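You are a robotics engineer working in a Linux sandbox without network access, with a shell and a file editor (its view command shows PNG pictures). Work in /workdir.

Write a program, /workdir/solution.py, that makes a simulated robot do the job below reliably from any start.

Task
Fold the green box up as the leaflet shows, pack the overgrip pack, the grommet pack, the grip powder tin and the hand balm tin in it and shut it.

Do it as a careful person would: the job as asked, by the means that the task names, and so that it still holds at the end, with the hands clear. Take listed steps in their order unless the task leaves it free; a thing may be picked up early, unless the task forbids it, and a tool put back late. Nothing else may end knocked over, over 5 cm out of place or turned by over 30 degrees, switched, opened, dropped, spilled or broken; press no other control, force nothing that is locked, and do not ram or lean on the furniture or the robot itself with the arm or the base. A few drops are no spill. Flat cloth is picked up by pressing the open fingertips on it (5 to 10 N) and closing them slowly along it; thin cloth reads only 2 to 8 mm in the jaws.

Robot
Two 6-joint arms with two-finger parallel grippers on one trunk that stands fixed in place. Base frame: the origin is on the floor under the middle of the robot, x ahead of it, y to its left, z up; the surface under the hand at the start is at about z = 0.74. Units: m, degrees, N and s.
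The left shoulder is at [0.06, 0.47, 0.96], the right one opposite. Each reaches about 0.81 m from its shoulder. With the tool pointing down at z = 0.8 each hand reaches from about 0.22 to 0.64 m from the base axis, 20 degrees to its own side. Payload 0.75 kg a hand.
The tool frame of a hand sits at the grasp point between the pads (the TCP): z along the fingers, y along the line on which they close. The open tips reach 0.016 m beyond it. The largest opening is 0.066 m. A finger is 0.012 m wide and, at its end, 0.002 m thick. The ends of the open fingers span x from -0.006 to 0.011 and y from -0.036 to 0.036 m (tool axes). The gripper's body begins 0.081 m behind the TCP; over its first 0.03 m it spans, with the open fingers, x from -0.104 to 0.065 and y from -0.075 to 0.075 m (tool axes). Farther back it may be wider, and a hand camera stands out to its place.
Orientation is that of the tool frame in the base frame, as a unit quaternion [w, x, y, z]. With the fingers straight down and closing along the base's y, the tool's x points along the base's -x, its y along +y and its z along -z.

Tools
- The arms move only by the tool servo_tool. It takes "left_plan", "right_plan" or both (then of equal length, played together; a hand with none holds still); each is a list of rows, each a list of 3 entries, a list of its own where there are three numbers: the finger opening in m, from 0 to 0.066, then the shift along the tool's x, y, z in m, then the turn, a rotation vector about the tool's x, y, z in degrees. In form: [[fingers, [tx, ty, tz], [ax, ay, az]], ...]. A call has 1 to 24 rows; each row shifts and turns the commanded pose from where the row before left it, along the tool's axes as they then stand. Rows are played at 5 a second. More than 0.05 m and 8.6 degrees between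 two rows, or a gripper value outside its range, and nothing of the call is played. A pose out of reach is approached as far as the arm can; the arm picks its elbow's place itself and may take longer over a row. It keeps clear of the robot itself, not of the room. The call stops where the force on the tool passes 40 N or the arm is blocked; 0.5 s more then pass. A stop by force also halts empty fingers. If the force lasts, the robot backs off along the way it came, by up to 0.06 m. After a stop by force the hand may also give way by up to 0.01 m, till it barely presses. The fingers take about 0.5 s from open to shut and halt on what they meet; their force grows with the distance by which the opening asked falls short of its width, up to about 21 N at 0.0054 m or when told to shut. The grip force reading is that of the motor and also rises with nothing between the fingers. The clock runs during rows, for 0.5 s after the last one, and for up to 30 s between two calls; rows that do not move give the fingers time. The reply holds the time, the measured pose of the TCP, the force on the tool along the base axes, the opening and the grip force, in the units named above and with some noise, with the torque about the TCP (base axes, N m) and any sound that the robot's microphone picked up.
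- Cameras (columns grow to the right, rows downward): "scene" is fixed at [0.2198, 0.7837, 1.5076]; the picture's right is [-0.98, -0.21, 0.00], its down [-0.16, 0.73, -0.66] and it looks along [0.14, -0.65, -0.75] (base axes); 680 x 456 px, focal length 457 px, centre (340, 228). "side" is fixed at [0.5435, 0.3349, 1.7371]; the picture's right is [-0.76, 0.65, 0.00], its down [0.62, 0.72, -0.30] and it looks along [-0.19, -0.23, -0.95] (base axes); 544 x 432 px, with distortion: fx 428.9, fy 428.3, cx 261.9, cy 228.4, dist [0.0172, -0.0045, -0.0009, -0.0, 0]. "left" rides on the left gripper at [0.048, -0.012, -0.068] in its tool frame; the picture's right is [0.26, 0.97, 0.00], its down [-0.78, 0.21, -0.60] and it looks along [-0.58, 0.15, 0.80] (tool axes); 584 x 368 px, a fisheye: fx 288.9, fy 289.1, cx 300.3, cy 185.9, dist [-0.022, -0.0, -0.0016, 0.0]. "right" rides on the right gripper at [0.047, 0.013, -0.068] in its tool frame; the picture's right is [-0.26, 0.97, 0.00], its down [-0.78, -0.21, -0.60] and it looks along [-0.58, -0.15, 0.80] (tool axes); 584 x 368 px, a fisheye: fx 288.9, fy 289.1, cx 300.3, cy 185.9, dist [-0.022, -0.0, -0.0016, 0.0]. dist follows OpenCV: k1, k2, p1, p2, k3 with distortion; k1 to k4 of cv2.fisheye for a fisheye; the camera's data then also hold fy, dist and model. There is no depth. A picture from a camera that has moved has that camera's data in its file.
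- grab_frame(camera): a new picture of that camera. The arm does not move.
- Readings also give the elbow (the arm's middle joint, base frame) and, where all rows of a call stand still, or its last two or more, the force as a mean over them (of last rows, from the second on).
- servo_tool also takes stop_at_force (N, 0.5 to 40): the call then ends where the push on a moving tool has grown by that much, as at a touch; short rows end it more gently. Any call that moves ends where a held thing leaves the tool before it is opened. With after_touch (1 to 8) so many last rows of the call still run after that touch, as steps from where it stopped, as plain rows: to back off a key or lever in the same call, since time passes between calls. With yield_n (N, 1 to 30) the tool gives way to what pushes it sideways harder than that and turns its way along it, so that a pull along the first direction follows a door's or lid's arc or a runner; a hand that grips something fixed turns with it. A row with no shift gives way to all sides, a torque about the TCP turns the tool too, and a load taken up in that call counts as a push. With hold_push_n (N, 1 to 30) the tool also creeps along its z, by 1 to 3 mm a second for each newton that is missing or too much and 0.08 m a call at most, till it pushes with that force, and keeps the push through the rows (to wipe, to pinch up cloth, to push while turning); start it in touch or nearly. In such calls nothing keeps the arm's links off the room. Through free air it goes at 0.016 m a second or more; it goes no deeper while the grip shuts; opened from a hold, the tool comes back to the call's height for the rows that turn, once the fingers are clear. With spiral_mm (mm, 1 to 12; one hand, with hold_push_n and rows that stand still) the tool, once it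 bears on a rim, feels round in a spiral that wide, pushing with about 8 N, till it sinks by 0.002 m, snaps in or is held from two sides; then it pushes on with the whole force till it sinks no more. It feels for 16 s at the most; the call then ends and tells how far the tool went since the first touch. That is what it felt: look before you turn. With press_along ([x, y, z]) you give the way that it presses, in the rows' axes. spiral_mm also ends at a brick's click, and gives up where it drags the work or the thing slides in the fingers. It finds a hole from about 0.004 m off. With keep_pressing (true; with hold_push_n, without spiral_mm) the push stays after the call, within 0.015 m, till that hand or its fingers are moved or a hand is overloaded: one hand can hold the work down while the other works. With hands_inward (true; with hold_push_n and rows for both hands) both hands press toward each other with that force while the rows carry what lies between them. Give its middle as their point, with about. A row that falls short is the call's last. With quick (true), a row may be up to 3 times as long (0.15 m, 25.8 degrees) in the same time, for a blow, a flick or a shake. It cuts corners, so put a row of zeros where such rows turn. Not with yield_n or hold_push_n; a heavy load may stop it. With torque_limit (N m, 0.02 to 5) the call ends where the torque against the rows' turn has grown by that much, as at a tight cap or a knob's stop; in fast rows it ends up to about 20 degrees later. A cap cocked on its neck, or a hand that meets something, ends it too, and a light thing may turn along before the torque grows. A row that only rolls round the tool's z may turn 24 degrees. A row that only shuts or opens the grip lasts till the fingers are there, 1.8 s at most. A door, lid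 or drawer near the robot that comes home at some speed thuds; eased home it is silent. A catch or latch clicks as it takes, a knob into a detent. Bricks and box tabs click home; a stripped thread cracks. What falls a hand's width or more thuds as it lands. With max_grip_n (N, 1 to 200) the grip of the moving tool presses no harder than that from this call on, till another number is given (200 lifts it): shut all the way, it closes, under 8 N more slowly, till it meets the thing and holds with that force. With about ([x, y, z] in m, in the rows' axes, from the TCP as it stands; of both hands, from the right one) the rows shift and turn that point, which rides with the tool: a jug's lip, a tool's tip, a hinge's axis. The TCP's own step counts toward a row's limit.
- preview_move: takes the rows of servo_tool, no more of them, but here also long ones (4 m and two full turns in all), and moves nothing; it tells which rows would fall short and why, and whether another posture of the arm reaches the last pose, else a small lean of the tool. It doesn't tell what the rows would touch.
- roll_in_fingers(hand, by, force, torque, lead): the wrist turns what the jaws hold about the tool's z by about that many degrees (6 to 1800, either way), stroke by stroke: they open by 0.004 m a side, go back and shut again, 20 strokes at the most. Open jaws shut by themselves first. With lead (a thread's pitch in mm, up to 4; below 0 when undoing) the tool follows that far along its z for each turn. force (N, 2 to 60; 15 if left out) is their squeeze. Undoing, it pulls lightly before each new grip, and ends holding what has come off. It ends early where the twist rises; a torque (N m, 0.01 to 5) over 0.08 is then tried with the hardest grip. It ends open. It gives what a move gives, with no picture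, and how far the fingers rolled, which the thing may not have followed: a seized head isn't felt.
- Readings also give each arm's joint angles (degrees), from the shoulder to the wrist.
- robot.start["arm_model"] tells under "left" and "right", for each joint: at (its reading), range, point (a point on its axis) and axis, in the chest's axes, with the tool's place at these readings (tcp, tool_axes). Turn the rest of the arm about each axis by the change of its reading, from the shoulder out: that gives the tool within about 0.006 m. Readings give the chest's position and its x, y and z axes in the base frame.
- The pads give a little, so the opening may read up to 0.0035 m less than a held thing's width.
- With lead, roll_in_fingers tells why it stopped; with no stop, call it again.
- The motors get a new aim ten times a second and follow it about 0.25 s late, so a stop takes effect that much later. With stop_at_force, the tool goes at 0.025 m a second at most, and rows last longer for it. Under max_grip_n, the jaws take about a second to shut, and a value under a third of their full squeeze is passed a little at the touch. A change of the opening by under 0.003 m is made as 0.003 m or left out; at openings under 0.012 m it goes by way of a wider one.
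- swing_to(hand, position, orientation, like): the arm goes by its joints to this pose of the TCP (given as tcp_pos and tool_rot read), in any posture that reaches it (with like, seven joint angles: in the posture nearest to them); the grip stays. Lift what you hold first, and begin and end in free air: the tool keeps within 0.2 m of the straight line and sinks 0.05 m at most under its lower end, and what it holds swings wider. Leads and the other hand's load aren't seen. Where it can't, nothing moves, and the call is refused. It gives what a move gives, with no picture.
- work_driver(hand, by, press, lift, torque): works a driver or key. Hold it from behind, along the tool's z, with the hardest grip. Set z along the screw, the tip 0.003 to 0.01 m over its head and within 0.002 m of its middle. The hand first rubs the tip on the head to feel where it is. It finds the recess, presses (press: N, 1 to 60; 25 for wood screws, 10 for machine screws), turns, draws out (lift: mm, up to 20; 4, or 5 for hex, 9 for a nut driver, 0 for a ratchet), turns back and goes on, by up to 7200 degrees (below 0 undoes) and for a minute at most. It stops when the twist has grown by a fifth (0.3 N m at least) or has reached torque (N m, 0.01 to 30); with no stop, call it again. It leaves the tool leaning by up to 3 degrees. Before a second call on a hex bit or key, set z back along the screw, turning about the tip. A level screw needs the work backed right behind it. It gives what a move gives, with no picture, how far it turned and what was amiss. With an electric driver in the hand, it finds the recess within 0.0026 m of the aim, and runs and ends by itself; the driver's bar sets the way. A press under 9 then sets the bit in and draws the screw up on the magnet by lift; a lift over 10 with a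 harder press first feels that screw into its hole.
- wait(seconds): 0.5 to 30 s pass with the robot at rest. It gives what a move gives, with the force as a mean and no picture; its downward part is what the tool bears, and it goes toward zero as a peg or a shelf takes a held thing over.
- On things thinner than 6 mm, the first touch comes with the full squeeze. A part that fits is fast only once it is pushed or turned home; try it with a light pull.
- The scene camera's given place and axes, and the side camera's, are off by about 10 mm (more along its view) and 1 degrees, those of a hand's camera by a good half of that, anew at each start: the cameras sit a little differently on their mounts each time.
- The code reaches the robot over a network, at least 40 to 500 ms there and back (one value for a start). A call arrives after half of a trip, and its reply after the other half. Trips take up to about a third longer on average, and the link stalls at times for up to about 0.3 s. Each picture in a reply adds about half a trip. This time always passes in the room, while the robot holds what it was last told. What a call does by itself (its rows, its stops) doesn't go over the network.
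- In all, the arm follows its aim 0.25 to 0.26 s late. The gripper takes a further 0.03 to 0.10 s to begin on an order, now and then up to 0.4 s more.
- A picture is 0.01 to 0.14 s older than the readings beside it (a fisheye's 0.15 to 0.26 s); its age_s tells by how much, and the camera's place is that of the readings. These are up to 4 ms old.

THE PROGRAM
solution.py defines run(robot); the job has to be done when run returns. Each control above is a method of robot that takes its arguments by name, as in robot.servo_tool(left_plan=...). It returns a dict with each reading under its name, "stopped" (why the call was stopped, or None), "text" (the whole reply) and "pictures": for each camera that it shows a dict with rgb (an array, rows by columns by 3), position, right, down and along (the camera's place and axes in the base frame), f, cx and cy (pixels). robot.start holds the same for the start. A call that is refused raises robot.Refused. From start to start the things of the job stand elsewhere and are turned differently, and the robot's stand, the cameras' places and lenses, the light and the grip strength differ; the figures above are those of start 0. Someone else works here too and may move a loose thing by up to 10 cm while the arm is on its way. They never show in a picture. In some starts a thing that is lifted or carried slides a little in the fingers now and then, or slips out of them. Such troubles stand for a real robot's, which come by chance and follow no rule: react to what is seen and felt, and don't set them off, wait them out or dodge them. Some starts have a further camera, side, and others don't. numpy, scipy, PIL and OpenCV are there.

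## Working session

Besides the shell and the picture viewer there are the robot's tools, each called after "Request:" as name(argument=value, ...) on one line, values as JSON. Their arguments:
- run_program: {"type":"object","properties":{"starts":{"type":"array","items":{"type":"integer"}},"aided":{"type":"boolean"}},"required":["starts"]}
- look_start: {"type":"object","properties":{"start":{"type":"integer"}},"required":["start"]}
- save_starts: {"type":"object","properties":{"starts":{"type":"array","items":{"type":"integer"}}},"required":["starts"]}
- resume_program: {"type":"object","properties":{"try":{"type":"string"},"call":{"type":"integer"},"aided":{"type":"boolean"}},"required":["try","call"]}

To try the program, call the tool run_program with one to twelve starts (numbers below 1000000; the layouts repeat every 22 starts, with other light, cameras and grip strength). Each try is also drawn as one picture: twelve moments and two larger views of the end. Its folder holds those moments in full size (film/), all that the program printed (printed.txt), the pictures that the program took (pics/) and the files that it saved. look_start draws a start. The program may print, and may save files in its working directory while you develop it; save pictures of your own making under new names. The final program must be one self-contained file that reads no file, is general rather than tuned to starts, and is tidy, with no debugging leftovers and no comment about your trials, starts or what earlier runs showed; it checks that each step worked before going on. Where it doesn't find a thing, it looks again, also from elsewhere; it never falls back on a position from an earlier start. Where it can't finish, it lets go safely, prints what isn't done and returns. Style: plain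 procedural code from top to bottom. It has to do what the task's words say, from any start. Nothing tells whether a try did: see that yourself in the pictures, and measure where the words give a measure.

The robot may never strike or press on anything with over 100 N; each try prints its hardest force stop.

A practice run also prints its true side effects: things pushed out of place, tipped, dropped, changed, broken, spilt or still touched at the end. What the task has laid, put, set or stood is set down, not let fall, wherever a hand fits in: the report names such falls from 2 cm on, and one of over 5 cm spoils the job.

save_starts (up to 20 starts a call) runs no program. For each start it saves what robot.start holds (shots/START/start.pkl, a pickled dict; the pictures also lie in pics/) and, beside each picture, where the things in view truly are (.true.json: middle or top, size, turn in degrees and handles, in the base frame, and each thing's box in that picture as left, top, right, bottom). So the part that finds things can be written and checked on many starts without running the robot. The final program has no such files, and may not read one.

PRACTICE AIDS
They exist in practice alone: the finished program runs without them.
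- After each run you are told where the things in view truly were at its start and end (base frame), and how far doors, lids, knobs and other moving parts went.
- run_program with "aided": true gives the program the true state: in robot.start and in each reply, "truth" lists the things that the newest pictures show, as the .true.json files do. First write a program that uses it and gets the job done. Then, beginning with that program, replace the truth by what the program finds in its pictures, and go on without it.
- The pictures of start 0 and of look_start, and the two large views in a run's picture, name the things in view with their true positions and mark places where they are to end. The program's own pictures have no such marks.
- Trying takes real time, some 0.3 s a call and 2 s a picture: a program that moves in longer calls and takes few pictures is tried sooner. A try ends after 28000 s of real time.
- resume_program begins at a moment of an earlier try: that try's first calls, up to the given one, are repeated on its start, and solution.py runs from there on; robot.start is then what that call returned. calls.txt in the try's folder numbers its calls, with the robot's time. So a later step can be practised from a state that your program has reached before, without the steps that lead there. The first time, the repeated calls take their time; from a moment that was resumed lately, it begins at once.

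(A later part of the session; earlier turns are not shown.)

```bash
cd /workdir && ./summ 073 && cat chk.py && python chk.py 073
```

```text
== 073_start143
[402] press 30: T=89 I=91 |r g0/26 F 1,6,25 |l g10/3 F -2,1,-1 ['click, click']
[778] guided: Lid=81 Fl=109 y=101 
[793] look 425 336 276 251 170 164 149 72 115 122 129 137 142 err 3,-3,-1 T~79(88) I~100(91): B=89  
== 073_start144
[0] REACH no side camera
[359] press 19: T=82 I=98 y=201 |r g0/23 F 1,-2,16 |l g10/1 F 2,-1,1 ['click, click']
[715] guided: Lid=78 Fl=108 
[729] look 318 258 200 203 145 142 148 52 36 70 66 75 78 err -0,-0,1 :   
== 073_start145
[0] REACH no side camera
[405] press 19: F=90 T=84 I=96 x=374 y=197 |r g0/24 F -1,-7,18 |l g9/2 F 5,-3,4 
[771] guided: Lid=79 Fl=102 
[785] look 400 362 223 191 130 141 123 62 83 123 117 128 151 err 2,-1,0 T~76(84) I~100(95) LW~92(98): Lid=93 Fl=87  
== 073_start146
[0] REACH no side camera
[129] SETBACK row 4 (left hand):  40 N 
[143] SETBACK row 1 (left hand):  49 N 
[156] SETBACK row 2 (left hand):  42 N 
[499] SETBACK row 3 (left hand):  40 N 
[411] press 30: T=81 I=100 LS=89 RS=89 |r g0/24 F 1,-8,21 |l g10/2 F 2,-3,0 ['click, click']
[811] guided: Lid=79 Fl=99 
[825] look 345 306 225 190 131 129 132 34 48 81 85 102 104 err 9,-1,-0 :   
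== 073_start147
[354] SETBACK row 8 (left hand):  40 N 
[408] press 25: T=80 I=100 RS=89 |r g0/25 F -1,4,19 |l g10/2 F -1,1,3 ['click, click']
[794] guided: Lid=82 Fl=106 
[809] look 374 335 263 226 151 132 154 37 50 71 70 92 92 err -3,1,1 :   
== 073_start148
[375] press 25: T=81 I=99 LS=89 RS=89 |r g0/19 F -2,-6,21 |l g10/0 F -1,0,4 ['click, click']
[745] guided: Lid=78 Fl=107 
[760] look 448 369 294 263 198 187 219 56 68 103 92 111 116 err -3,1,-1 :   
== 073_start149
[0] REACH no side camera
[378] press 30: T=83 I=97 LS=89 RS=89 |r g0/23 F 1,-1,27 |l g10/0 F 1,1,3 ['click, click']
[734] guided: B=90 Lid=79 Fl=103 
[748] look 323 267 184 164 115 115 119 34 30 68 66 81 83 err 5,-3,-0 :   
== 073_start150
[0] REACH no side camera
[142] SETBACK row 2 (left hand):  40 N 
[479] SETBACK row 5 (left hand):  40 N 
[391] press 19: T=87 I=94 |r g0/26 F 1,2,18 |l g9/2 F -4,2,4 
[787] guided: Lid=81 Fl=96 
[801] look 329 280 177 135 94 95 103 12 22 53 59 54 68 err 3,-0,0 T~76(86) I~100(93):   
== 073_start151
[407] press 19: T=84 I=97 RS=89 x=366 y=199 |r g0/20 F 1,0,17 |l g9/2 F -2,0,4 ['click, click']
[772] guided: Lid=77 Fl=108 y=114 yaw=-7 
[787] look 337 284 231 219 146 141 126 30 34 67 69 90 96 err 6,1,0 T~79(84) I~100(95): Fl=85  
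== 073_start152
[714] SETBACK the load has slipped out:  row 5 (right hand): the held thing left the tool;
[395] press 19: T=85 I=96 x=375 y=196 |r g0/25 F -0,-6,16 |l g10/0 F -6,5,5 ['click, click']
[810] guided: Lid=80 Fl=98 
[825] look 459 372 313 277 220 207 214 79 54 103 105 119 119 err 2,3,3 T~77(85) I~99(94):   
== 073_start153
[0] REACH no side camera
[393] press 19: F=90 T=84 I=96 x=373 y=200 |r g0/25 F 1,2,16 |l g10/1 F -2,0,0 ['click, click']
[729] guided: Lid=77 Fl=105 y=111 
[743] look 330 288 173 124 99 78 88 18 23 62 55 74 81 err -2,-3,-0 T~77(85) I~100(94):   
== 073_start154
[0] REACH no side camera
[67] SETBACK row 1 (left hand):  40 N 
[493] SETBACK row 6 (left hand):  40 N 
[395] press 19: T=84 I=96 RBE=84 y=210 yaw=-9 |r g0/19 F -0,-6,17 |l g9/3 F 2,-0,5 ['click, click']
[782] guided: Lid=80 Fl=97 
[796] look 375 319 245 221 162 155 151 48 74 103 101 118 120 err 3,-1,1 T~79(84) I~100(95):   
import sys,glob,cv2,numpy as np
rows=[]
for d in sorted(glob.glob(f'runs/{sys.argv[1]}_start*')):
    L=sorted(glob.glob(d+'/pics/*_left.png'),key=lambda p:int(p.split('/')[-1].split('_')[0]))
    ims=[cv2.resize(cv2.imread(p),(320,202),interpolation=cv2.INTER_AREA) for p in L[-2:]]
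    cv2.putText(ims[0],d[-8:],(3,14),0,.5,(0,255,255),1)
    rows.append(np.hstack(ims))
while len(rows)%2: rows.append(rows[0]*0)
cv2.imwrite('v/m.png',np.vstack([np.hstack(rows[i:i+2]) for i in range(0,len(rows),2)]))
```

View /workdir/v/m.png

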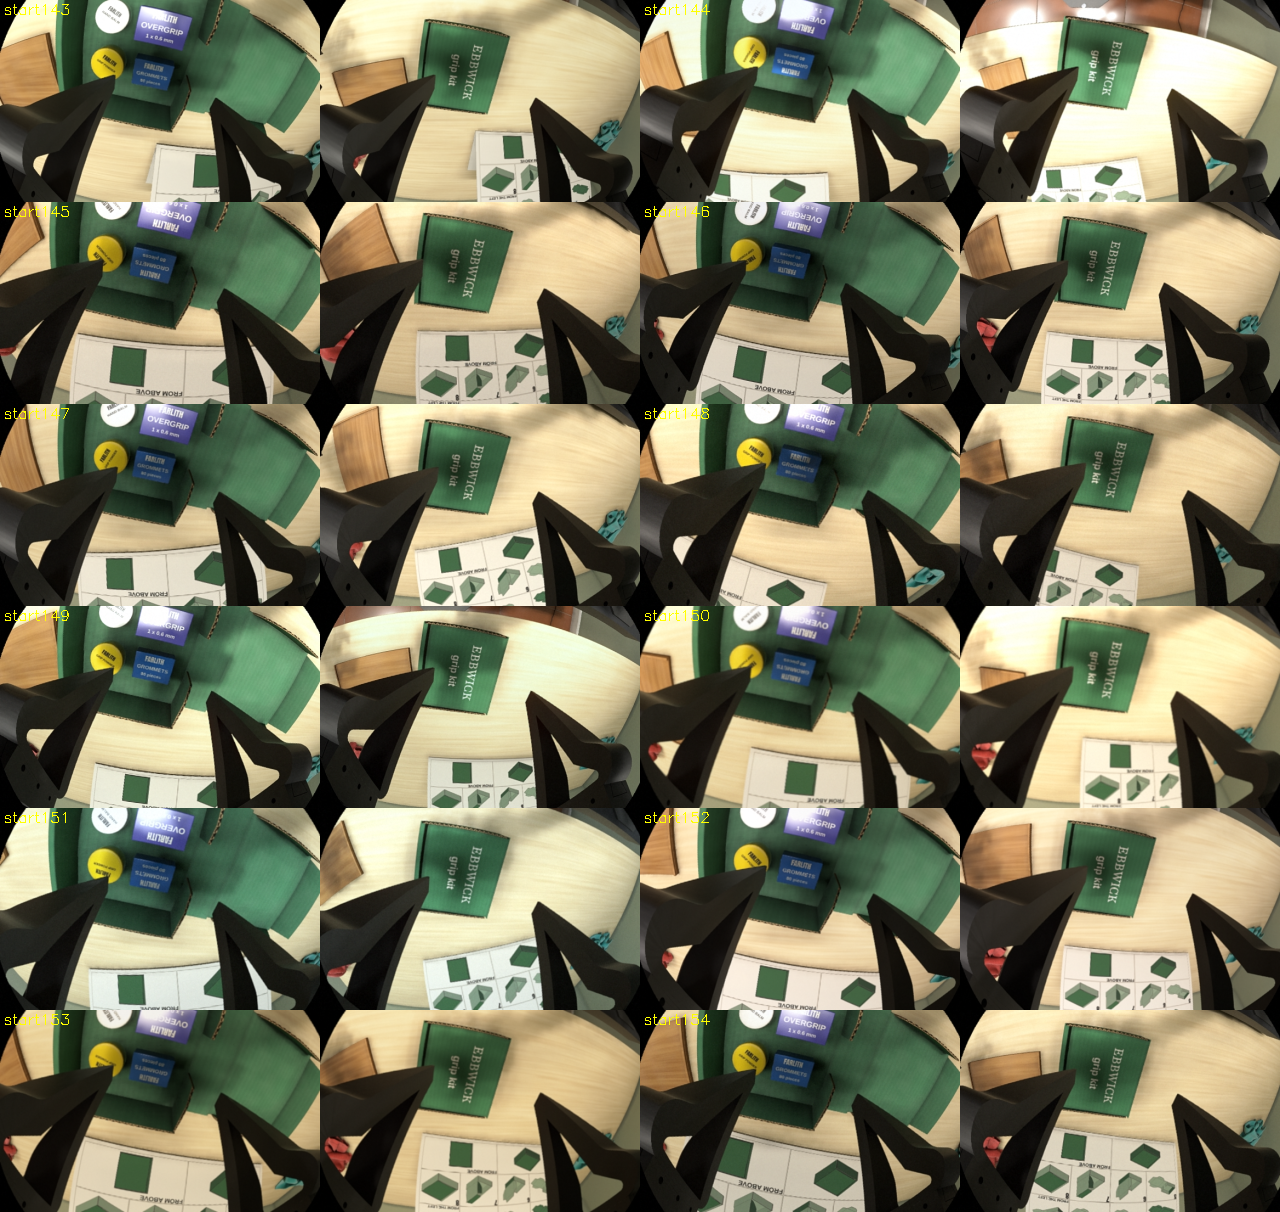

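```bash
cd /workdir && ./fin && python -m pyflakes solution.py 2>&1 | head; sed -n 1,420p solution.py
```

```text
1580 lines, longest 120
python3.13: No module named pyflakes
import re
from contextlib import contextmanager, suppress
from itertools import product

import cv2
import numpy as np
from scipy.ndimage import gaussian_filter1d

X, Y, Z = np.eye(3)
TABLE = 0.74
HANDS = ("left", "right")
OPEN = 0.066
DOWN = np.diag([-1.0, 1.0, -1.0])

# What the program knows at the moment: readings, commands and estimates.
S = {}


# ---------------------------------------------------------------- geometry

def turn(vector):
    """Rotation matrix of a rotation vector in degrees."""
    return cv2.Rodrigues(np.radians(np.asarray(vector, float)))[0]


def turn_of(R):
    """Rotation vector, in degrees, of a rotation matrix."""
    skew = np.array([R[2, 1] - R[1, 2], R[0, 2] - R[2, 0], R[1, 0] - R[0, 1]]) / 2
    if np.trace(R) > 2.999999:
        return np.degrees(skew)
    return np.degrees(cv2.Rodrigues(R)[0].ravel())


def unit(v):
    v = np.asarray(v, float)
    return v / (np.linalg.norm(v, axis=-1, keepdims=True) + 1e-12)


def sin(angle):
    return np.sin(np.radians(angle))


def cos(angle):
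    return np.cos(np.radians(angle))


def atan(y, x):
    return np.degrees(np.arctan2(y, x))


def wrap(angle, period=360.0):
    return (angle + period / 2) % period - period / 2


def given_pose(pic):
    """The camera's place and axes as the picture states them."""
    u, _, vt = np.linalg.svd(np.array([pic["right"], pic["down"], pic["along"]], float).T)
    return np.array(pic["position"], float), u @ vt


def project(pic, pose, points):
    """Pixels at which a camera at this pose sees the points."""
    x, y, z = np.moveaxis((np.asarray(points) - pose[0]) @ pose[1], -1, 0)
    k = pic.get("dist")
    if pic.get("model") == "fisheye":
        r = np.hypot(x, y) + 1e-12
        t = np.arctan2(r, z)
        t2 = np.minimum(t, 1.5) ** 2
        scale = t * (1 + t2 * (k[0] + t2 * (k[1] + t2 * (k[2] + t2 * k[3])))) / r
        u, v = x * scale, y * scale
    else:
        u, v = x / np.maximum(z, 1e-4), y / np.maximum(z, 1e-4)
        if k is not None:
            r2 = np.minimum(u * u + v * v, 2.0)
            scale = 1 + r2 * (k[0] + r2 * (k[1] + r2 * k[4]))
            du = 2 * k[2] * u * v + k[3] * (r2 + 2 * u * u)
            dv = 2 * k[3] * u * v + k[2] * (r2 + 2 * v * v)
            u, v = u * scale + du * (r2 < 2), v * scale + dv * (r2 < 2)
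    return np.stack([pic["cx"] + pic["f"] * u, pic["cy"] + pic.get("fy", pic["f"]) * v], -1)


def sample(image, pixels):
    """The image's values at a grid of pixel positions; black outside it."""
    at = np.clip(pixels, -9, 9999).astype(np.float32)
    return cv2.remap(image, at[..., 0], at[..., 1], cv2.INTER_LINEAR)


# ---------------------------------------------------------------- the arms

SHOULDER = {"left": np.array([0.06, 0.47, 0.96]), "right": np.array([0.06, -0.47, 0.96])}
UPPER, FORE, WRIST, CRANK = 0.3058, 0.300, 0.1997, 11.22
TIP = np.array([0.004, 0.0, 0.0153])          # middle of the shut fingers' end, tool axes
STICK = np.array([0.17, 0.28, 0.42, 0.1, 0.155, 0.165])    # degrees a joint trails by friction
RUB = np.array([0.0, 0.092, 0.0, 0.0, 0.0, 0.0])           # and more, per N m of weight
SAG = np.array([0.0, 0.16, 0.089, 0.67, 0.36, 0.0])        # degrees per N m of weight
GIVE = np.array([0.37, 0.24, 0.19, 0.5, 0.43, 1.5])         # degrees per N m of push


class Setback(RuntimeError):
    """A step went wrong in a way that another attempt may mend."""


def joint_frames(q):
    """Elbow and wrist (from the shoulder), the joints' axes, and the tool's axes."""
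    waist = turn(Z * q[0])
    fore = waist @ turn(Y * (q[1] + q[2]))
    roll = fore @ turn(Z * q[3])
    R = roll @ turn(Y * q[4]) @ turn(Z * q[5])
    elbow = waist @ [sin(q[1] + CRANK), 0, cos(q[1] + CRANK)] * UPPER
    axes = np.array([Z, waist[:, 1], waist[:, 1], fore[:, 2], roll[:, 1], R[:, 2]])
    return elbow, elbow + fore[:, 2] * FORE, axes, R


def forward(hand, q):
    _, wrist, _, R = joint_frames(q)
    return SHOULDER[hand] + wrist + R[:, 2] * WRIST, R


def inverse(hand, p, R):
    """Joint angles for a tool pose; beyond reach the elbow's angle runs out of its range."""
    wrist = p - WRIST * R[:, 2] - SHOULDER[hand]
    span = np.linalg.norm(wrist)
    d = min(span, UPPER + FORE - 1e-4)
    heading, slope = atan(wrist[1], wrist[0]), atan(np.hypot(*wrist[:2]), wrist[2])
    a = np.degrees(np.arccos((UPPER ** 2 + d * d - FORE ** 2) / (2 * UPPER * d)))
    b = np.degrees(np.arccos((FORE ** 2 + d * d - UPPER ** 2) / (2 * FORE * d)))
    W = (turn(Z * heading) @ turn(Y * (slope + b))).T @ R
    return np.array([heading, slope - a - CRANK, a + b + CRANK - 1000 * (span - d),
                     atan(W[1, 2], W[0, 2]), atan(np.hypot(*W[:2, 2]), W[2, 2]), atan(W[2, 1], -W[2, 0])])


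def jacobian(q):
    """Tool shift (m) and turn (degrees) for one degree of each joint."""
    elbow, wrist, axes, R = joint_frames(q)
    levers = wrist + R[:, 2] * WRIST - np.array([0 * Z, 0 * Z, elbow, wrist, wrist, wrist])
    return np.vstack([np.radians(np.cross(axes, levers).T), axes.T])


def weight_on(q):
    """Rough torque of the arm's own weight on each joint."""
    elbow, wrist, axes, R = joint_frames(q)
    hand = 0.85 * R @ [-0.01, 0, 0.085]
    fore = hand + 1.27 * (wrist - elbow)
    whole = fore + 2.13 * elbow
    return (np.cross([whole, whole, fore, hand, hand, hand], -9.81 * Z) * axes).sum(1)


def true_pose(hand, q, x=None):
    """Where the tool really is at these joint readings, by the calibration."""
    c = (S["x"] if x is None else x)[PART[hand]]
    p, R = forward(hand, q + c[:6] + c[6:12] * weight_on(q))
    stand = turn(c[15:18])
    return SHOULDER[hand] + stand @ (p - SHOULDER[hand]) + c[12:15], stand @ R


def joints_for(hand, p, R):
    """The joint readings at which the tool really is at this pose."""
    c = S["x"][PART[hand]]
    stand = turn(c[15:18])
    q = inverse(hand, SHOULDER[hand] + stand.T @ (p - c[12:15] - SHOULDER[hand]), stand.T @ R)
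    return q - c[:6] - c[6:12] * weight_on(q)


def room(hand, aim):
    """Degrees by which an aim stays inside the comfortable range of the joints."""
    tip, axes, _, push = aim
    q = joints_for(hand, tip - axes @ TIP, axes)
    q = q + GIVE * np.degrees(jacobian(q)[:3].T @ push)
    return min(68 - q[1], q[2] - 23, 170 - q[2], q[4] - 8, 121 - q[4], 110 - abs(q[3]), 168 - abs(q[5]))


def take_readings(reply):
    S["reply"] = reply
    S["clicks"] = S.get("clicks", 0) + "".join(re.findall(r"heard:.*", reply["text"])).count("click")
    for hand, side in zip(HANDS, (-1, 1)):
        q = np.delete(reply[hand + "_joint angles"], 2) * np.array([side, 1, 1, side, 1, side])
        J = jacobian(q)[:3] * 400
        miss = (reply[hand + "_tcp_pos"] - forward(hand, q)[0]) * 400
        S[hand]["q"] = q + np.linalg.solve(J.T @ J + np.eye(6), J.T @ miss)
        S[hand]["opening"] = reply[hand + "_opening"]


def tip_pose(hand):
    """Measured place of the fingers' end, and the tool's axes."""
    p, R = true_pose(hand, S[hand]["q"])
    return p + R @ TIP, R


def restart_command(hand, rise, doubt):
    """Take the measured pose, raised a little, as the commanded one."""
    arm = S[hand]
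    p, R = forward(hand, arm["q"])
    arm["command"] = (p + rise * Z, R)
    arm["doubt"] = np.diag([doubt] * 3 + [100 * doubt] * 3) ** 2
    arm["aim"] = (*tip_pose(hand), arm["aim"][2] if "aim" in arm else OPEN, np.zeros(3))
    arm["aim_q"] = arm["q"]
    arm["lead"] = np.zeros(6)


def trim_command(hand):
    """Learn from a free move where the commanded pose really stands."""
    arm = S[hand]
    J = jacobian(arm["q"])
    noise = J @ np.diag([0.05, 0.08, 0.08, 0.1, 0.1, 0.1]) ** 2 @ J.T + np.diag([7e-4] * 3 + [0.2] * 3) ** 2
    doubt = arm["doubt"] + np.diag([2e-4] * 3 + [0.02] * 3) ** 2
    (p, R), (p0, R0) = forward(hand, arm["q"]), forward(hand, arm["aim_q"])
    miss = np.r_[p - p0, turn_of(R @ R0.T)]
    noise *= max(1.0, miss @ np.linalg.solve(doubt + noise, miss) / 12)
    gain = doubt @ np.linalg.inv(doubt + noise)
    shift = gain @ miss
    arm["doubt"] = doubt - gain @ doubt
    arm["command"] = (arm["command"][0] + shift[:3], turn(shift[3:]) @ arm["command"][1])


def settle(hand):
    """Swing an arm to just above where it is, after which its command is known exactly."""
    p, axes = forward(hand, S[hand]["q"])
    p, spin = p + 0.012 * Z, turn_of(axes)
    half = np.linalg.norm(spin) / 2
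    quaternion = [cos(half), *unit(spin) * sin(half)]
    with suppress(S["robot"].Refused):
        take_readings(S["robot"].swing_to(hand=hand, position=p.tolist(), orientation=quaternion))
        restart_command(hand, 0.0, 0.0005)
        S[hand]["command"] = (p, turn(spin))


def between(a, b, t):
    """The aim (tip, axes, opening, push) a part t of the way from a to b."""
    return (a[0] + t * (b[0] - a[0]), a[1] @ turn(t * turn_of(a[1].T @ b[1])),
            a[2] + t * (b[2] - a[2]), a[3] + t * (b[3] - a[3]))


def row_for(hand, aim):
    """The servo row that takes the hand to an aim, ahead of friction, sag and the wanted push."""
    arm = S[hand]
    tip, axes, opening, push = aim
    q = joints_for(hand, tip - axes @ TIP, axes)
    torque = np.degrees(jacobian(q)[:3].T @ push)
    growth = np.degrees(jacobian(q)[:3].T @ (push - arm["aim"][3]))
    arm["lead"] = np.clip(arm["lead"] + (q - arm["aim_q"] + 0.2 * GIVE * growth) / 0.08, -1, 1)
    weight = weight_on(q) + [0, 1.2, 0, 0, 0, 0]
    friction = STICK + RUB * np.maximum(0, weight - 0.8 * torque)
    p, R = forward(hand, q + friction * arm["lead"] - SAG * weight + GIVE * torque)
    p0, R0 = arm["command"]
    shift, spin = R0.T @ (p - p0), turn_of(R0.T @ R)
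    shift /= max(1.0, np.linalg.norm(shift) / 0.049)
    spin /= max(1.0, np.linalg.norm(spin) / 8.5)
    arm["doubt"] = arm["doubt"] + np.linalg.norm(shift) * np.diag([0.004] * 3 + [0.3] * 3) ** 2
    arm.update(command=(p0 + R0 @ shift, R0 @ turn(spin)), aim=aim, aim_q=q)
    return [float(np.clip(opening, 0, OPEN)), shift.tolist(), spin.tolist()]


def play(tracks, free=True, **options):
    """Take the hands through their aims, one a row."""
    for hand, track in tracks.items():
        if min(room(hand, aim) for aim in track) < min(0, room(hand, S[hand]["aim"])) - 3:
            raise Setback(f"the {hand} hand does not reach")
    first, count = 0, max(map(len, tracks.values()))
    while first < count:
        rows = range(first, min(count, first + 24))
        plans = {hand + "_plan": [row_for(hand, track[min(i, len(track) - 1)]) for i in rows]
                 for hand, track in tracks.items()}
        take_readings(S["robot"].servo_tool(**plans, **options))
        shortfalls = re.findall(r"short by ([\d.]+) m and ([\d.]+)", S["reply"]["text"])
        short = max((float(way) + float(degrees) / 500 for way, degrees in shortfalls), default=0)
        stopped = S["reply"]["stopped"] or "a pose is out of reach" * (short > 0.012)
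        for hand in tracks:
            S[hand]["doubt"] = S[hand]["doubt"] + np.diag([short] * 3 + [500 * short] * 3) ** 2
        first += 24
        if stopped:
            parted = re.search(r"row (\d+).*held thing", stopped)
            for hand in tracks:
                restart_command(hand, 0.006 if parted else 0.0, 0.006)
            if not parted:
                raise Setback(stopped)
            first = rows[0] + int(parted[1])
        if any(S[hand]["opening"] < S[hand].get("load", 0) - 0.008 for hand in tracks):
            raise Setback("the load has slipped out")
    if free:
        for hand in tracks:
            trim_command(hand)


def track_through(hand, aims, step):
    """Rows' aims along straight lines through the given ones; what an aim leaves out stays."""
    last, track = S[hand]["aim"], []
    for aim in aims:
        aim = tuple(old if new is None else np.asarray(new, float)
                    for old, new in zip(last, (*aim, None, None, None)))
        count = int(max(np.linalg.norm(aim[0] - last[0]) / step,
                        np.linalg.norm(turn_of(last[1].T @ aim[1])) / 7)) + 1
        track += [between(last, aim, (i + 1) / count) for i in range(count)]
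        last = aim
    return track


def move(hand, *aims, step=0.025, free=True, **options):
    """Move one hand through aims: (tip, axes, opening, push)."""
    track = track_through(hand, aims, step)
    play({hand: track + track[-1:]}, free, **options)


# ---------------------------------------------------------------- the box

# The flat blank in mm: x across it, y from the front wall to the lid, the floor's middle at 0.
# A panel: its parent, a point on its crease, the crease's axis, and its outline (anticlockwise).
def both_sides(half):
    return half + [(-x, y) for x, y in half[::-1]]


def mirrored(outline, sx, sy):
    return [(sx * x, sy * y) for x, y in outline[::sx * sy]]


SIDE = [(86.5, -73.3), (139.7, -73.3), (139.7, 73.3), (86.5, 73.3)]
EAR = [(137.8, 73.3), (137.8, 113), (128.3, 133.2), (89.5, 133.2), (89.5, 73.3)]
WING = [(82.5, 135.7), (94, 139.6), (104.4, 148.6), (112.9, 159.4), (120.3, 171.8), (127.2, 186),
        (127.2, 249), (82.5, 266.2)]
PANELS = {
    "floor": (None, (0, 0), Z, both_sides([(86.5, -76.5), (86.5, 76.5)])),
    "front wall": ("floor", (0, -76.5), -X, both_sides([(86, -129.5), (86, -76.5)])),
    "wall top": ("front wall", (0, -129.5), -X, both_sides([(83.7, -136.3), (83.7, -129.5)])),
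    "inner wall": ("wall top", (0, -136.3), -X, both_sides([(81, -188.3), (83.7, -136.3)])),
    "back wall": ("floor", (0, 76.5), X, both_sides([(86, 76.5), (86, 129.4)])),
    "lid": ("back wall", (0, 129.4), X, both_sides([(82.5, 129.4), (82.5, 272.5)])),
    "lid flap": ("lid", (0, 272.5), X, both_sides([(77.4, 272.5), (65.7, 317.6)])),
}
for flank, sx in (("left", -1), ("right", 1)):
    PANELS[flank + " side"] = ("floor", (86.5 * sx, 0), -sx * Y, mirrored(SIDE, sx, 1))
    PANELS[flank + " front ear"] = (flank + " side", (0, -73.3), -X, mirrored(EAR, sx, -1))
    PANELS[flank + " back ear"] = (flank + " side", (0, 73.3), X, mirrored(EAR, sx, 1))
    PANELS[flank + " lid wing"] = ("lid", (82.5 * sx, 0), -sx * Y, mirrored(WING, sx, 1))
CREASES = list(PANELS)[1:]
CARD = 0.003
FLANK = {-1: "left", 1: "right"}
LOCKED = {"front wall": 90, "wall top": 79, "inner wall": 100, "left side": 89, "right side": 89,
          "left front ear": 90, "right front ear": 90}
SHUT = {"back wall": 88, "lid": 94, "lid flap": 85, "left lid wing": 92, "right lid wing": 92,
        "left back ear": 90, "right back ear": 90}

# The loose things' sizes and the goods' places in the box, in mm; the hue, its spread and the least saturation.
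SIZE = {"overgrip pack": (56, 40, 21), "grommet pack": (47, 35, 20), "grip powder tin": (44, 44, 20),
        "hand balm tin": (40, 40, 20), "board": (150, 240, 8)}
SLOT = {"overgrip pack": (-30, 31), "grommet pack": (30, 29), "grip powder tin": (30, -26), "hand balm tin": (-30, -26)}
TINT = {"overgrip pack": (262, 36, 0.3), "grommet pack": (208, 17, 0.4), "grip powder tin": (54, 13, 0.75)}

# The estimate S["x"], with covariance S["P"]: the box's x, y and heading, its creases' angles, for
# each arm its joints' offsets and give, its stand and its camera's mount, and the fixed cameras.
PART = {"box": slice(0, 3), "creases": slice(3, 17), "left": slice(17, 41), "right": slice(41, 65),
        "scene": slice(65, 71), "side": slice(71, 77), "jitter": slice(77, 83)}
INDEX = {name: 3 + i for i, name in enumerate(CREASES)}
ARM_DOUBT = ([1.5] * 6 + [1e-4, 0.04, 0.08, 0.3, 0.3, 1e-4] + [0.004] * 3 + [0.4] * 3
             + [0.005] * 3 + [0.4] * 3)
CAMERA_DOUBT = [0.012] * 3 + [1.0] * 3
JITTER = [0.0005] * 3 + [0.1] * 3


def box_axes():
    return turn(Z * S["x"][2])


def at(x, y, z):
    """Base-frame place of a point given in mm in the box's axes, z from the table."""
    return np.r_[S["x"][:2], TABLE] + box_axes() @ [x, y, z] / 1000


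def in_box(point):
    return (np.asarray(point) - at(0, 0, 0)) @ box_axes() * 1000


def angle(crease):
    return S["x"][INDEX[crease]]


def locked(crease):
    return crease in LOCKED and angle("wall top") > 60


def panel_frames(x):
    """For each panel the (origin, axes) that take points of the flat blank to the base frame."""
    frames = {"floor": (np.array([x[0], x[1], TABLE + CARD / 2]), turn(Z * x[2]))}
    for name in CREASES:
        parent, point, axis, _ = PANELS[name]
        origin, R = frames[parent]
        pivot = np.r_[point, 0] / 1000
        folded = R @ turn(axis * x[INDEX[name]])
        frames[name] = (origin + R @ pivot - folded @ pivot, folded)
    return frames


def loosen(index, doubt):
    """Admit that parts of the estimate may have changed a little."""
    index = np.arange(len(S["x"]))[index]
    S["P"][index, index] += np.square(doubt)


def forget(index, doubt, value=None):
    """Begin anew with parts of the estimate."""
    S["P"][index], S["P"][:, index] = 0, 0
    loosen(index, doubt)
    if value is not None:
        S["x"][index] = value


# ---------------------------------------------------------------- seeing

def rim_points():
    """Points along the panels' edges: panel's number, place in the flat blank, outward way, whether cut."""
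    rims = []
    for number, (name, (_, _, _, outline)) in enumerate(PANELS.items()):
        corners = np.array(outline, float)
        for a, b in zip(corners, np.roll(corners, -1, 0)):
            length = np.linalg.norm(b - a)
            out = np.array([b[1] - a[1], a[0] - b[0]]) / length
            for t in np.linspace(3 / length, 1 - 3 / length, int(length / 4)):
                p = a + t * (b - a)
                if name == "inner wall" and out[1] < -0.9 and 28 < abs(p[0]) < 68:
                    if not 34 < abs(p[0]) < 62:
                        continue
                    p = p + 3 * out
```

```bash
cd /workdir && sed -n 421,920p solution.py
```

```text
                beyond = tuple(p + 0.5 * out)
                cut = all(cv2.pointPolygonTest(np.float32(o), beyond, False) < 0 for _, _, _, o in PANELS.values())
                rims.append((number, np.r_[p, 0] / 1000, np.r_[out, 0], cut))
    return [np.array(column) for column in zip(*rims)]


RIM_PANEL, RIM_AT, RIM_OUT, RIM_CUT = rim_points()


def mount(hand, x):
    """The hand camera's place and axes in the tool frame."""
    p, R = S[hand]["mount"]
    c = x[PART[hand]]
    return p + c[18:21], turn(c[21:24]) @ R


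def camera_pose(pic, x=None):
    x = S["x"] if x is None else x
    name = pic["name"]
    if name in HANDS:
        (p, R), (mp, mR) = true_pose(name, pic["q"][name], x), mount(name, x)
        p, R, c = p + R @ mp, R @ mR, x[PART["jitter"]]
    else:
        (p, R), c = given_pose(pic), x[PART[name]]
    return p + c[:3], turn(c[3:]) @ R


def tagged(pic, name):
    return dict(pic, name=name, rgb=np.float32(pic["rgb"]), q={hand: S[hand]["q"] for hand in HANDS},
                opening={hand: S[hand]["opening"] for hand in HANDS})


def picture(name):
    if name in HANDS:
        take_readings(S["robot"].wait(seconds=0.5))
    return tagged(S["robot"].grab_frame(camera=name)["pictures"][name], name)


def greenness(rgb):
    return (rgb[..., 1] - np.maximum(rgb[..., 0], rgb[..., 2] * 0.95)) / (rgb[..., 1] + rgb[..., 0] + 10.0)


def cross_cuts(pic, pose, points, along, out, reach, slack=0.0007):
    """Colours across edges, every half step from inside out, and the steps to a metre's shift of the point.

    A step is a pixel, or close by the slack in metres.
    """
    uv = project(pic, pose, points)
    slopes = np.stack([project(pic, pose, points + 1e-5 * e) - uv for e in np.eye(3)], -1) / 1e-5
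    normal = unit(np.einsum("nij,nj->ni", slopes, along))[:, ::-1] * [1, -1]
    normal *= np.where(np.einsum("ni,nij,nj->n", normal, slopes, out) < 0, -1, 1)[:, None]
    pull = np.einsum("ni,nij->nj", normal, slopes)
    step = np.maximum(1, slack * np.linalg.norm(pull, axis=1, keepdims=True))
    steps = np.arange(-reach - 5, reach + 5.1, 0.5)
    return sample(pic["rgb"], uv[:, None] + (normal * step)[:, None] * steps[:, None]), pull / step


def strongest(rise, allowed, least):
    """Offset, in steps, of the best allowed peak in each cut, and whether there is one."""
    middle = rise.shape[1] // 2
    offsets = (np.arange(rise.shape[1]) - middle) / 2
    before, after = np.roll(rise, 1, 1), np.roll(rise, -1, 1)
    peaks = allowed & (rise >= before) & (rise >= after) & (rise > least) & (abs(offsets) <= offsets[-1] - 5)
    best = (np.arange(len(rise)), (rise * peaks / (1 + 2 * (offsets / offsets[-1]) ** 2)).argmax(1))
    fine = 0.25 * (before - after)[best] / ((before - 2 * rise + after)[best] - 1e-9)
    return offsets[best[1]] + fine, peaks[best]


def finger_edges(pic, x, reach):
    """Misses between the fingers' modelled and seen outlines, and their slopes by the estimate."""
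    hand = pic["name"]
    half = pic["opening"][hand] * 500
    lines = []
    for side in (-1, 1):
        for start, way, lengths, out in (
                ((-0.8, half - 0.1, 15.3), (-0.365, 0.101, -1), np.arange(2, 56, 3), -X),
                ((8.8, half + 2.4, 15.3), (0.201, 0.428, -1), np.arange(3, 46, 3), X),
                ((-0.8, half - 0.1, 15.3), (1, 0, 0), np.arange(2, 8.1, 1.5), Z)):
            start, way = np.array(start) * [1, side, 1], np.array(way) * [1, side, 1]
            lines += [((start + s * way) / 1000, way, out) for s in lengths]
    points, along, out = map(np.array, zip(*lines))
    pose = mount(hand, x)
    colours, pull = cross_cuts(pic, pose, points, along, out, reach, 0)
    light = colours[..., 1]
    allowed = (np.roll(light, 8, 1) < 80) & (np.roll(light, -8, 1) > 65)
    miss, found = strongest(gaussian_filter1d(light, 1.5, axis=1, order=1), allowed, 3)
    H = np.zeros((len(points), len(x)))
    H[:, PART[hand]][:, 18:] = -np.c_[pull, np.radians(np.cross(points - pose[0], pull))]
    return miss[found], H[found]


def camera_slopes(pic, x):
    """Shift and turn of the camera for a change in each part of the estimate."""
    p, R = camera_pose(pic, x)
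    slopes = np.zeros((6, len(x)))
    for i in np.r_[PART[pic["name"]], PART["jitter"]]:
        p1, R1 = camera_pose(pic, x + 1e-4 * (np.arange(len(x)) == i))
        slopes[:, i] = np.r_[p1 - p, turn_of(R1 @ R.T)] / 1e-4
    return slopes


def first_hit(frames, eye, points):
    """How far along the way from the eye to each rim point, as a part of it, another panel is met."""
    nearest = np.full(len(points), np.inf)
    for number, (name, (_, _, _, outline)) in enumerate(PANELS.items()):
        origin, axes = frames[name]
        start, way = (eye - origin) @ axes, (points - eye) @ axes
        t = -start[2] / (way[:, 2] + 1e-12)
        corners = np.array(outline) / 1000
        outward = (np.roll(corners, -1, 0) - corners)[:, ::-1] * [1, -1]
        inside = ((start[:2] + t[:, None] * way[:, :2]) @ outward.T < (corners * outward).sum(1)).all(1)
        nearest = np.where(inside & (t > 0) & (RIM_PANEL != number), np.minimum(nearest, t), nearest)
    return nearest


def flutes(pic, pose, points, along, across, reach):
    """How strongly the cut flutes of the card's edge show along cuts across it."""
    reds = np.array([cross_cuts(pic, pose, points + along * shift, along, across, reach)[0][..., 0]
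                     for shift in np.linspace(-0.004, 0.004, 7)])
    ups, downs = (np.maximum(0, way * np.diff(reds, axis=0)).sum(0) for way in (1, -1))
    return gaussian_filter1d(np.minimum(ups, downs) / (reds.mean(0) + 30), 4, axis=1)


def find_rims(pic, x, reach):
    """The card's modelled edges: which should show, which do (as flutes, or as the green's end), and how far off."""
    pose, frames = camera_pose(pic, x), panel_frames(x)
    origins, axes = (np.array([frames[name][i] for name in PANELS])[RIM_PANEL] for i in (0, 1))
    points = origins + np.einsum("nij,nj->ni", axes, RIM_AT)
    out = np.einsum("nij,nj->ni", axes, RIM_OUT)
    sight, pixel = unit(pose[0] - points), np.linalg.norm(pose[0] - points, axis=1) / pic["f"]
    facing, edge_on = (axes[:, :, 2] * sight).sum(1), (out * sight).sum(1)
    face = axes[:, :, 2] * np.sign(facing)[:, None]
    along, across = np.cross(out, face), unit(out * abs(facing)[:, None] - face * edge_on[:, None])
    fluted = RIM_CUT & (abs(RIM_OUT[:, 0]) > 0.75) & (CARD * edge_on > 3 * pixel)
    points = points + np.where(RIM_CUT[:, None], face * ~fluted[:, None], across) * CARD / 2
    clear = np.isinf(first_hit(frames, pose[0], points + across * (CARD + 1.5 * pixel)[:, None]))
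    shown = (fluted | clear & (abs(facing) > 0.15)) & (first_hit(frames, pose[0], points) > 1)
    colours, pull = cross_cuts(pic, pose, points, along, across, reach)
    green, red = greenness(colours), colours[..., 0]
    allowed = (np.roll(green, 7, 1) > 0.07) & (np.roll(green, -5, 1) < 0.03) & (np.roll(red, -5, 1) > 75)
    miss, found = strongest(gaussian_filter1d(red - colours[..., 1], 1.5, axis=1, order=1), allowed, 0.8)
    if fluted.any():
        texture = flutes(pic, pose, points[fluted], along[fluted], across[fluted], reach)
        miss[fluted], found[fluted] = strongest(texture, True, 0.25)
    shown &= ((green > 0.07) | (red > 75))[:, 2 * reach + 4:2 * reach + 17].all(1) | found
    return shown, shown & found, miss, points, pull


def box_edges(pic, x, reach):
    """Misses between the card's modelled and seen edges, and their slopes by the estimate."""
    shown, found, miss, points, pull = find_rims(pic, x, reach)
    frames = panel_frames(x)
    H = -np.c_[pull, np.radians(np.cross(points - camera_pose(pic, x)[0], pull))] @ pic["slopes"]
    H[:, :2] = pull[:, :2]
    for number, name in enumerate(PANELS):
        on = RIM_PANEL == number
        while name:
            parent, point, axis, _ = PANELS[name]
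            origin, R = frames[name]
            motion = np.cross(R @ axis, points[on] - origin - R @ np.r_[point, 0] / 1000)
            H[on, INDEX.get(name, 2)] = np.radians((motion * pull[on]).sum(1))
            name = parent
    known = ~H[:, np.diag(S["P"]) > 400].any(1)
    pic["agreement"] = (found & known & (abs(miss) < 2)).sum(), (shown & known).sum()
    return miss[found & known], H[found & known]


def fit(pics, edges, reaches):
    """Correct the estimate so that modelled edges fall on seen ones."""
    forget(PART["jitter"], JITTER, 0)
    for pic in pics:
        pic["slopes"] = camera_slopes(pic, S["x"])
    root = np.linalg.cholesky(S["P"])
    u = np.zeros(len(root))
    for reach in reaches:
        miss, H = map(np.concatenate, zip(*[edges(pic, S["x"] + root @ u, reach) for pic in pics]))
        H = H @ root
        wanted = miss + H @ u
        for width in (reach, reach / 2, reach / 4, reach / 5, reach / 5):
            weight = 1 / (1 + ((wanted - H @ u) / width) ** 2) / max(1, reach / 5) ** 2
            knowledge = np.eye(len(u)) + H.T @ (H * weight[:, None])
            u = np.linalg.solve(knowledge, H.T @ (weight * wanted))
    S["x"] = S["x"] + root @ u
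    S["P"] = root @ np.linalg.solve(knowledge, root.T)


def agreement(pics):
    """The share of the card's edges that the last fit found where they should be."""
    found, shown = np.sum([pic["agreement"] for pic in pics], 0)
    return found / (shown + 15)


def search_box(pics, spread, turns):
    """Put the box, in its present shape, where it covers the most green and the least bare table."""
    frames = panel_frames(np.r_[0, 0, 0, S["x"][3:]])
    spots = np.array([frames[name][0] + frames[name][1] @ [x, y, 0] / 1000
                      for name, (_, _, _, outline) in PANELS.items()
                      for x in range(-128, 129, 32) for y in range(-176, 305, 32)
                      if cv2.pointPolygonTest(np.float32(outline), (x, y), False) > 0])
    steps = np.arange(-spread, spread, 0.008)
    places = np.stack(np.meshgrid(S["x"][0] + steps, S["x"][1] + steps, [0]), -1).reshape(-1, 1, 3)
    headings = S["x"][2] + np.arange(-turns, turns + 1, 3)
    scores = np.zeros((len(headings), len(places)))
    for pic in pics:
        green = greenness(pic["rgb"])
        votes = np.float32(green > 0.07) - ((green < 0.03) & (pic["rgb"][..., 0] > 90))
        for score, heading in zip(scores, headings):
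            score += sample(votes, project(pic, camera_pose(pic), places + spots @ turn(Z * heading).T)).sum(1)
    i, j = np.unravel_index(scores.argmax(), scores.shape)
    forget(PART["box"], [0.02, 0.02, 5], [*places[j, 0, :2], headings[i]])


def support(pics, angles, rims=True):
    """How well the pictures bear out the chosen edges when some creases stand at other angles."""
    x = S["x"].copy()
    x[[INDEX[crease] for crease in angles]] = list(angles.values())
    return sum(((found / (1 + (miss / 3) ** 2) - 0.35 * shown) * rims) @ np.linalg.norm(pull, axis=1) / 1000
               for shown, found, miss, _, pull in (find_rims(pic, x, 6) for pic in pics))


def search_creases(creases, pics):
    """Set creases to the angles at which the cut edges of their panels, and of flat ones on them, show best."""
    def range_of(crease):
        least = -15 if "ear" in crease or len(creases) > 1 else max(-15, min(angle(crease), 90) - 40)
        return np.arange(least, 106, 2.5 * len(creases))

    def score(angles):
        change = sum(abs(a - angle(crease)) for crease, a in zip(creases, angles))
        return support(pics, dict(zip(creases, angles)), own) - 0.03 * change

    panels = [name in creases or parent in creases and angle(name) < 5 for name, (parent, *_) in PANELS.items()]
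    own = RIM_CUT & np.array(panels)[RIM_PANEL]
    forget([INDEX[crease] for crease in creases], 4, max(product(*map(range_of, creases)), key=score))


def locate(pics, creases=()):
    """Fit the box to fixed cameras' pictures and, last, a hand's; the creases named may be at any angle."""
    for crease in creases:
        forget(INDEX[crease], 30)
    for views, reaches in ((pics[:-1], (16, 10, 6, 3)), (pics, (12, 6, 4))):
        forget(PART["box"], [0.01, 0.01, 3])
        fit(views, box_edges, reaches)
    loosen(PART["creases"], [0 if locked(name) else min(1.5, 0.03 * abs(angle(name))) for name in CREASES])
    for crease in creases:
        search_creases([crease] + ["inner wall"] * (crease == "front wall"), pics)
    for views, reaches in ((pics, (5, 3)), (pics[-1:], (5, 3))):
        loosen(PART["box"], [0.001, 0.001, 0.1])
        fit(views, box_edges, reaches)


def likeness(name, rgb):
    """How much each pixel looks like a thing's colour."""
    logs = np.log(rgb + 10)
    if name == "board":
        redness = logs[..., 0] - logs[..., 1]
        return 4 * redness.clip(0, None) * (logs[..., 1] - logs[..., 2] > 0.5 * redness)
    if name not in TINT:
        return (2 * logs.min(-1) - logs.max(-1)).clip(4, None)
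    hue, saturation, value = cv2.split(cv2.cvtColor(rgb, cv2.COLOR_RGB2HSV))
    middle, spread, least = TINT[name]
    depth = saturation / np.where(rgb[..., 1] > 235, 0.55 * least, least)
    return np.float32((2 * depth - 1).clip(0, 1) * (abs(hue - middle) < spread) * (value > 30))


def outline_of(name, size):
    """Points round a thing's foot and round its top, and the outward way at each."""
    length, width, height = np.array(size) / 1000
    if length == width:
        out = np.array([turn(Z * a)[:, 0] for a in range(0, 360, 18)])
        return out * length / 2, out * length / 2 + height * Z, out
    out = np.repeat([X, Y, -X, -Y], 5, 0)
    rim = out + np.cross(Z, out) * np.tile(np.linspace(-0.8, 0.8, 5), 4)[:, None]
    middle, half = (rim * [length, width, 0] + height * Z) / 2, height * Z / 2
    if "tin" in name:
        half, out = half * np.sqrt(1 - rim[:, :1] ** 2), out * [3, 1, 1]
    return middle - half, middle + half, out


def match_outline(name, size, views, place, spread):
    """Search round a place for a thing that stands so: its foot's middle, its heading, and how clearly it shows."""
    low, high, out = outline_of(name, size)
    heading, turns = 0, 90 * (size[0] != size[1])
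    for step in (0.008, 0.003, 0.001):
        shifts = np.arange(-spread, spread + 1e-6, step)
        places = place + np.stack(np.meshgrid(shifts, shifts, [0]), -1).reshape(-1, 1, 3)
        stride = atan(step * 2000, max(size[:2]))
        headings = heading + np.linspace(-turns, turns, int(2 * turns / stride) + 1)
        scores = np.zeros((len(views), len(headings), len(places)))
        for (pic, pose, image), rows in zip(views, scores):
            for row, h in zip(rows, headings):
                R = turn(Z * h)
                foot, top, way = places + low @ R.T, places + high @ R.T, out @ R.T * (0.0008 + step / 2)
                skyline = np.where(((pose[0] - foot) * way).sum(-1, keepdims=True) > 0, foot, top)
                inner, outer = (sample(image, project(pic, pose, p)) for p in (top - way, skyline + way))
                if size != SIZE[name]:
                    inner = np.minimum(inner, sample(image, project(pic, pose, skyline - way)))
                row += np.tanh(2 * (inner - outer)).mean(1)
        scores = scores.max(0)
        i, j = np.unravel_index(scores.argmax(), scores.shape)
        place, heading, spread, turns = places[j, 0], headings[i], 1.5 * step, min(turns, 2 * stride)
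    weights = np.exp(40 * scores) / np.exp(40 * scores).sum()
    return weights.sum(0) @ places[:, 0], weights.sum(1) @ headings, scores.max()


def spot(name, pics, place, spread):
    """Search round a place for a thing, flat or else on an edge: its place, heading and size, and its clearness."""
    views = [(pic, camera_pose(pic), likeness(name, pic["rgb"])) for pic in pics]
    length, width, height = SIZE[name]
    *pose, clearness = match_outline(name, SIZE[name], views, place, spread)
    results = [((*pose, SIZE[name]), clearness)]
    if name in SLOT and clearness < 0.75:
        for size in {(length, height, width), (width, height, length)}:
            *pose, clearness = match_outline(name, size, views, place, spread)
            results.append(((*pose, size), clearness - 0.05))
    return max(results, key=lambda result: result[1])


def begin(robot):
    S.clear()
    S.update(robot=robot, left={}, right={}, x=np.r_[0.4, 0.15, np.zeros(81)])
    S["P"] = np.diag([0.03, 0.03, 5] + [0.05] * 14 + ARM_DOUBT * 2 + CAMERA_DOUBT * 2 + JITTER) ** 2
    S["fixed"] = [name for name in ("scene", "side") if name in robot.start["pictures"]]
    take_readings(robot.start)
    for hand in HANDS:
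        (p, R), (cp, cR) = forward(hand, S[hand]["q"]), given_pose(robot.start["pictures"][hand])
        S[hand]["mount"] = (R.T @ (cp - p), R.T @ cR)
        restart_command(hand, 0.008, 0.008)


# ---------------------------------------------------------------- basic moves

def attitude(heading, pitch=0.0, roll=0.0, twist=0.0):
    """Tool axes: pointing down, then pitched towards a heading and rolled (fingertips to its left)."""
    return turn(Z * heading) @ turn(X * roll) @ turn(-Y * pitch) @ turn(Z * twist) @ DOWN


def bearing(hand, point):
    return atan(*(point - SHOULDER[hand])[1::-1])


def tool(lean_x, lean_y, twist=0.0):
    """Tool axes on the box: fingertips leaning towards its x and y, closing along its y but for the twist."""
    return box_axes() @ turn(X * lean_y) @ turn(-Y * lean_x) @ turn(Z * twist) @ DOWN


def finger(point, axes, side, gap, push=(0, 0, 0)):
    """The aim that puts the inner edge of one fingertip (0: the middle between both) at a point of the box."""
    return at(*point) - side * axes[:, 1] * gap / 2000, axes, gap / 1000, box_axes() @ push


def easiest(hand, aims_for, choices, spare=2):
    """The first of the choices whose aims the hand reaches with ease, else the best."""
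    return max(choices, key=lambda choice: min(spare, *[room(hand, aim) for aim in aims_for(choice)]))


def hover(hand, point, pitch=0.0, roll=0.0, twist=0.0):
    """The open hand's aim at a point, or as near to it and its tilt as the arm reaches with ease."""
    heading, span = bearing(hand, point), np.linalg.norm((point - SHOULDER[hand])[:2])
    shifts = sorted((s for s in np.arange(-0.3, 0.3, 0.02) if span + s > 0.22), key=abs)

    def aim_at(choice):
        share, shift = choice
        axes = attitude(heading, share * pitch, share * roll, twist)
        return point + shift * turn(Z * heading)[:, 0], axes, OPEN, 0 * Z

    choices = [(share, shift) for share in (1, 0.6, 0) for shift in shifts]
    return aim_at(easiest(hand, lambda choice: [aim_at(choice)], choices, 5))


def raised(aim, height, opening=None):
    return aim[0] + Z * height / 1000, aim[1], aim[2] if opening is None else opening / 1000, np.zeros(3)


def fly(hand, aim, height):
    """Rise to a height in mm over the table, cross to above the aim and come down to it."""
    here = S[hand]["aim"]
    up, over = (raised(a, max(0, height - in_box(a[0])[2])) for a in (here, aim))
    midway = sum(joints_for(hand, a[0] - a[1] @ TIP, a[1]) for a in (up, over)) / 2
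    move(hand, up, ((up[0] + over[0]) / 2, true_pose(hand, midway)[1]), over, step=0.035)
    if over[0][2] > aim[0][2]:
        move(hand, raised(aim, 0), step=0.02)


def pause(seconds):
    take_readings(S["robot"].wait(seconds=seconds))


def check_arrival(hand, what):
    if np.linalg.norm(tip_pose(hand)[0] - S[hand]["aim"][0]) > 0.014:
        raise Setback(f"{what} is caught")


def lift_off(hand, height=40):
    move(hand, raised(S[hand]["aim"], 3), raised(S[hand]["aim"], height), step=0.015)


def clear(hand):
    """Take a hand up and out of the other one's way."""
    place = np.array([0.36, 0.4 if hand == "left" else -0.3, TABLE + 0.2])
    fly(hand, hover(hand, place), 110)


def recover(hand, wider=0.016):
    """After a setback: let go, draw the hand back and up, and find its command again."""
    S[hand]["load"] = 0
    tip, axes = tip_pose(hand)
    loose = (tip + 0.004 * Z, axes, min(OPEN, S[hand]["opening"] + wider), 0 * Z)
    for aims in ([loose] * 3, [(tip - 0.03 * axes[:, 2],)], [(tip - 0.05 * axes[:, 2] + 0.04 * Z,)]):
        with suppress(Setback):
            move(hand, *aims, step=0.008, free=False, max_grip_n=200)
    settle(hand)


@contextmanager
def attempt(*hands, wider=0.016):
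    """Let a step fail without ending the job."""
    try:
        yield
    except Setback:
        for hand in hands:
            recover(hand, wider)


# ---------------------------------------------------------------- looking

def pictures(hand):
    return [picture(name) for name in (*S["fixed"], hand)]


def glance(hand, creases, least=0.55):
    """Find the box anew from where the hand is; tell whether the pictures bear the result out."""
    pics, before, results = pictures(hand), (S["x"], S["P"]), []
    for spread, turns in ((0, 0), (0.05, 21), (0.18, 60)):
        S["x"], S["P"] = map(np.copy, before)
        if spread:
            search_box(pics, spread, turns)
        locate(pics, creases)
        results.append((agreement(pics), S["x"], S["P"]))
        if agreement(pics) > 0.78:
            break
    share, S["x"], S["P"] = max(results + [(least, *before)], key=lambda result: result[0])
    return share > least


def look(*creases, over):
    """Find the box and the named creases' angles, with the left hand over a place on it."""
    x, y = over
    for point, least in ((at(x, y, 110), 0.7), (at(x / 2, y / 2, 190), 0.66), (at(x / 2 - 60, y / 2, 250), 0.55)):
        fly("left", hover("left", point, 0, 0, S["x"][2] - bearing("left", point)), 100)
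        if glance("left", creases, least):
            return
        creases = [name for name in CREASES if name in creases or angle(name) > 10 and not locked(name)]
    raise RuntimeError("the box is not to be found")


def search_table(name):
    """Look for a loose thing all over the table, from one place after another."""
    for x, y, twist, least in ((0.29, -0.23, 0, 0.7), (0.34, -0.36, 70, 0.7), (0.36, -0.22, 50, 0.65),
                               (0.33, -0.06, 0, 0.6), (0.36, -0.12, -130, 0.55), (0.3, -0.4, 0, 0.5)):
        fly("right", hover("right", np.array([x, y, TABLE + 0.2]), -18 * (not twist), 0, twist), 110)
        S[name], clearness = spot(name, pictures("right"), np.array([0.45, -0.1, TABLE + 0.005]), 0.33)
        if clearness > (0.45 if name == "board" else least):
            return
    raise RuntimeError(f"the {name} is not to be found")


def find_blank():
    """Find the fingers in the hands' pictures, and the flat blank in all."""
    pics = [tagged(pic, name) for name, pic in S["robot"].start["pictures"].items()]
    for pic in pics:
        if pic["name"] in HANDS:
            fit([pic], finger_edges, (40, 25, 12, 6, 3, 3))
    before = S["x"], S["P"]
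    for x, y in ((0.38, 0.3), (0.3, 0.2), (0.45, 0.2)):
        S["x"], S["P"] = map(np.copy, before)
        search_box(pics, 0.24, 75)
        for pic in sorted(pics, key=lambda pic: pic["name"] in HANDS):
            fit([pic], box_edges, (25, 15, 8, 4, 3))
        if agreement(pics) > 0.75:
            return
        clear("right")
        fly("left", hover("left", np.array([x, y, TABLE + 0.28])), 0)
        pics = pictures("left")
    raise RuntimeError("the box is not to be found")


def calibrate(hand):
    """Learn an arm's true geometry by looking at the blank from several sides."""
    way = 1 if hand == "left" else -1
    for x, y, z, pitch, roll, twist in ((0, 110, 110, -5, 0, -70), (-30, 100, 80, 25, 10, -30), (-30, 80, 90, 0, 0, 70),
                                        (-20, 120, 80, 35, -10, 50), (0, 100, 70, 5, 0, 0)):
        fly(hand, hover(hand, at(x, way * y, z), pitch + 5 * (way < 0), way * roll, way * twist), 0)
        pics = [picture("scene"), picture(hand)]
        fit(pics[1:], finger_edges, (4, 3))
        before = S["x"].copy(), S["P"].copy()
        fit(pics, box_edges, (25, 12, 6, 3, 3))
        if agreement(pics) < 0.6:
            S["x"], S["P"] = before
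            glance(hand, ())
```

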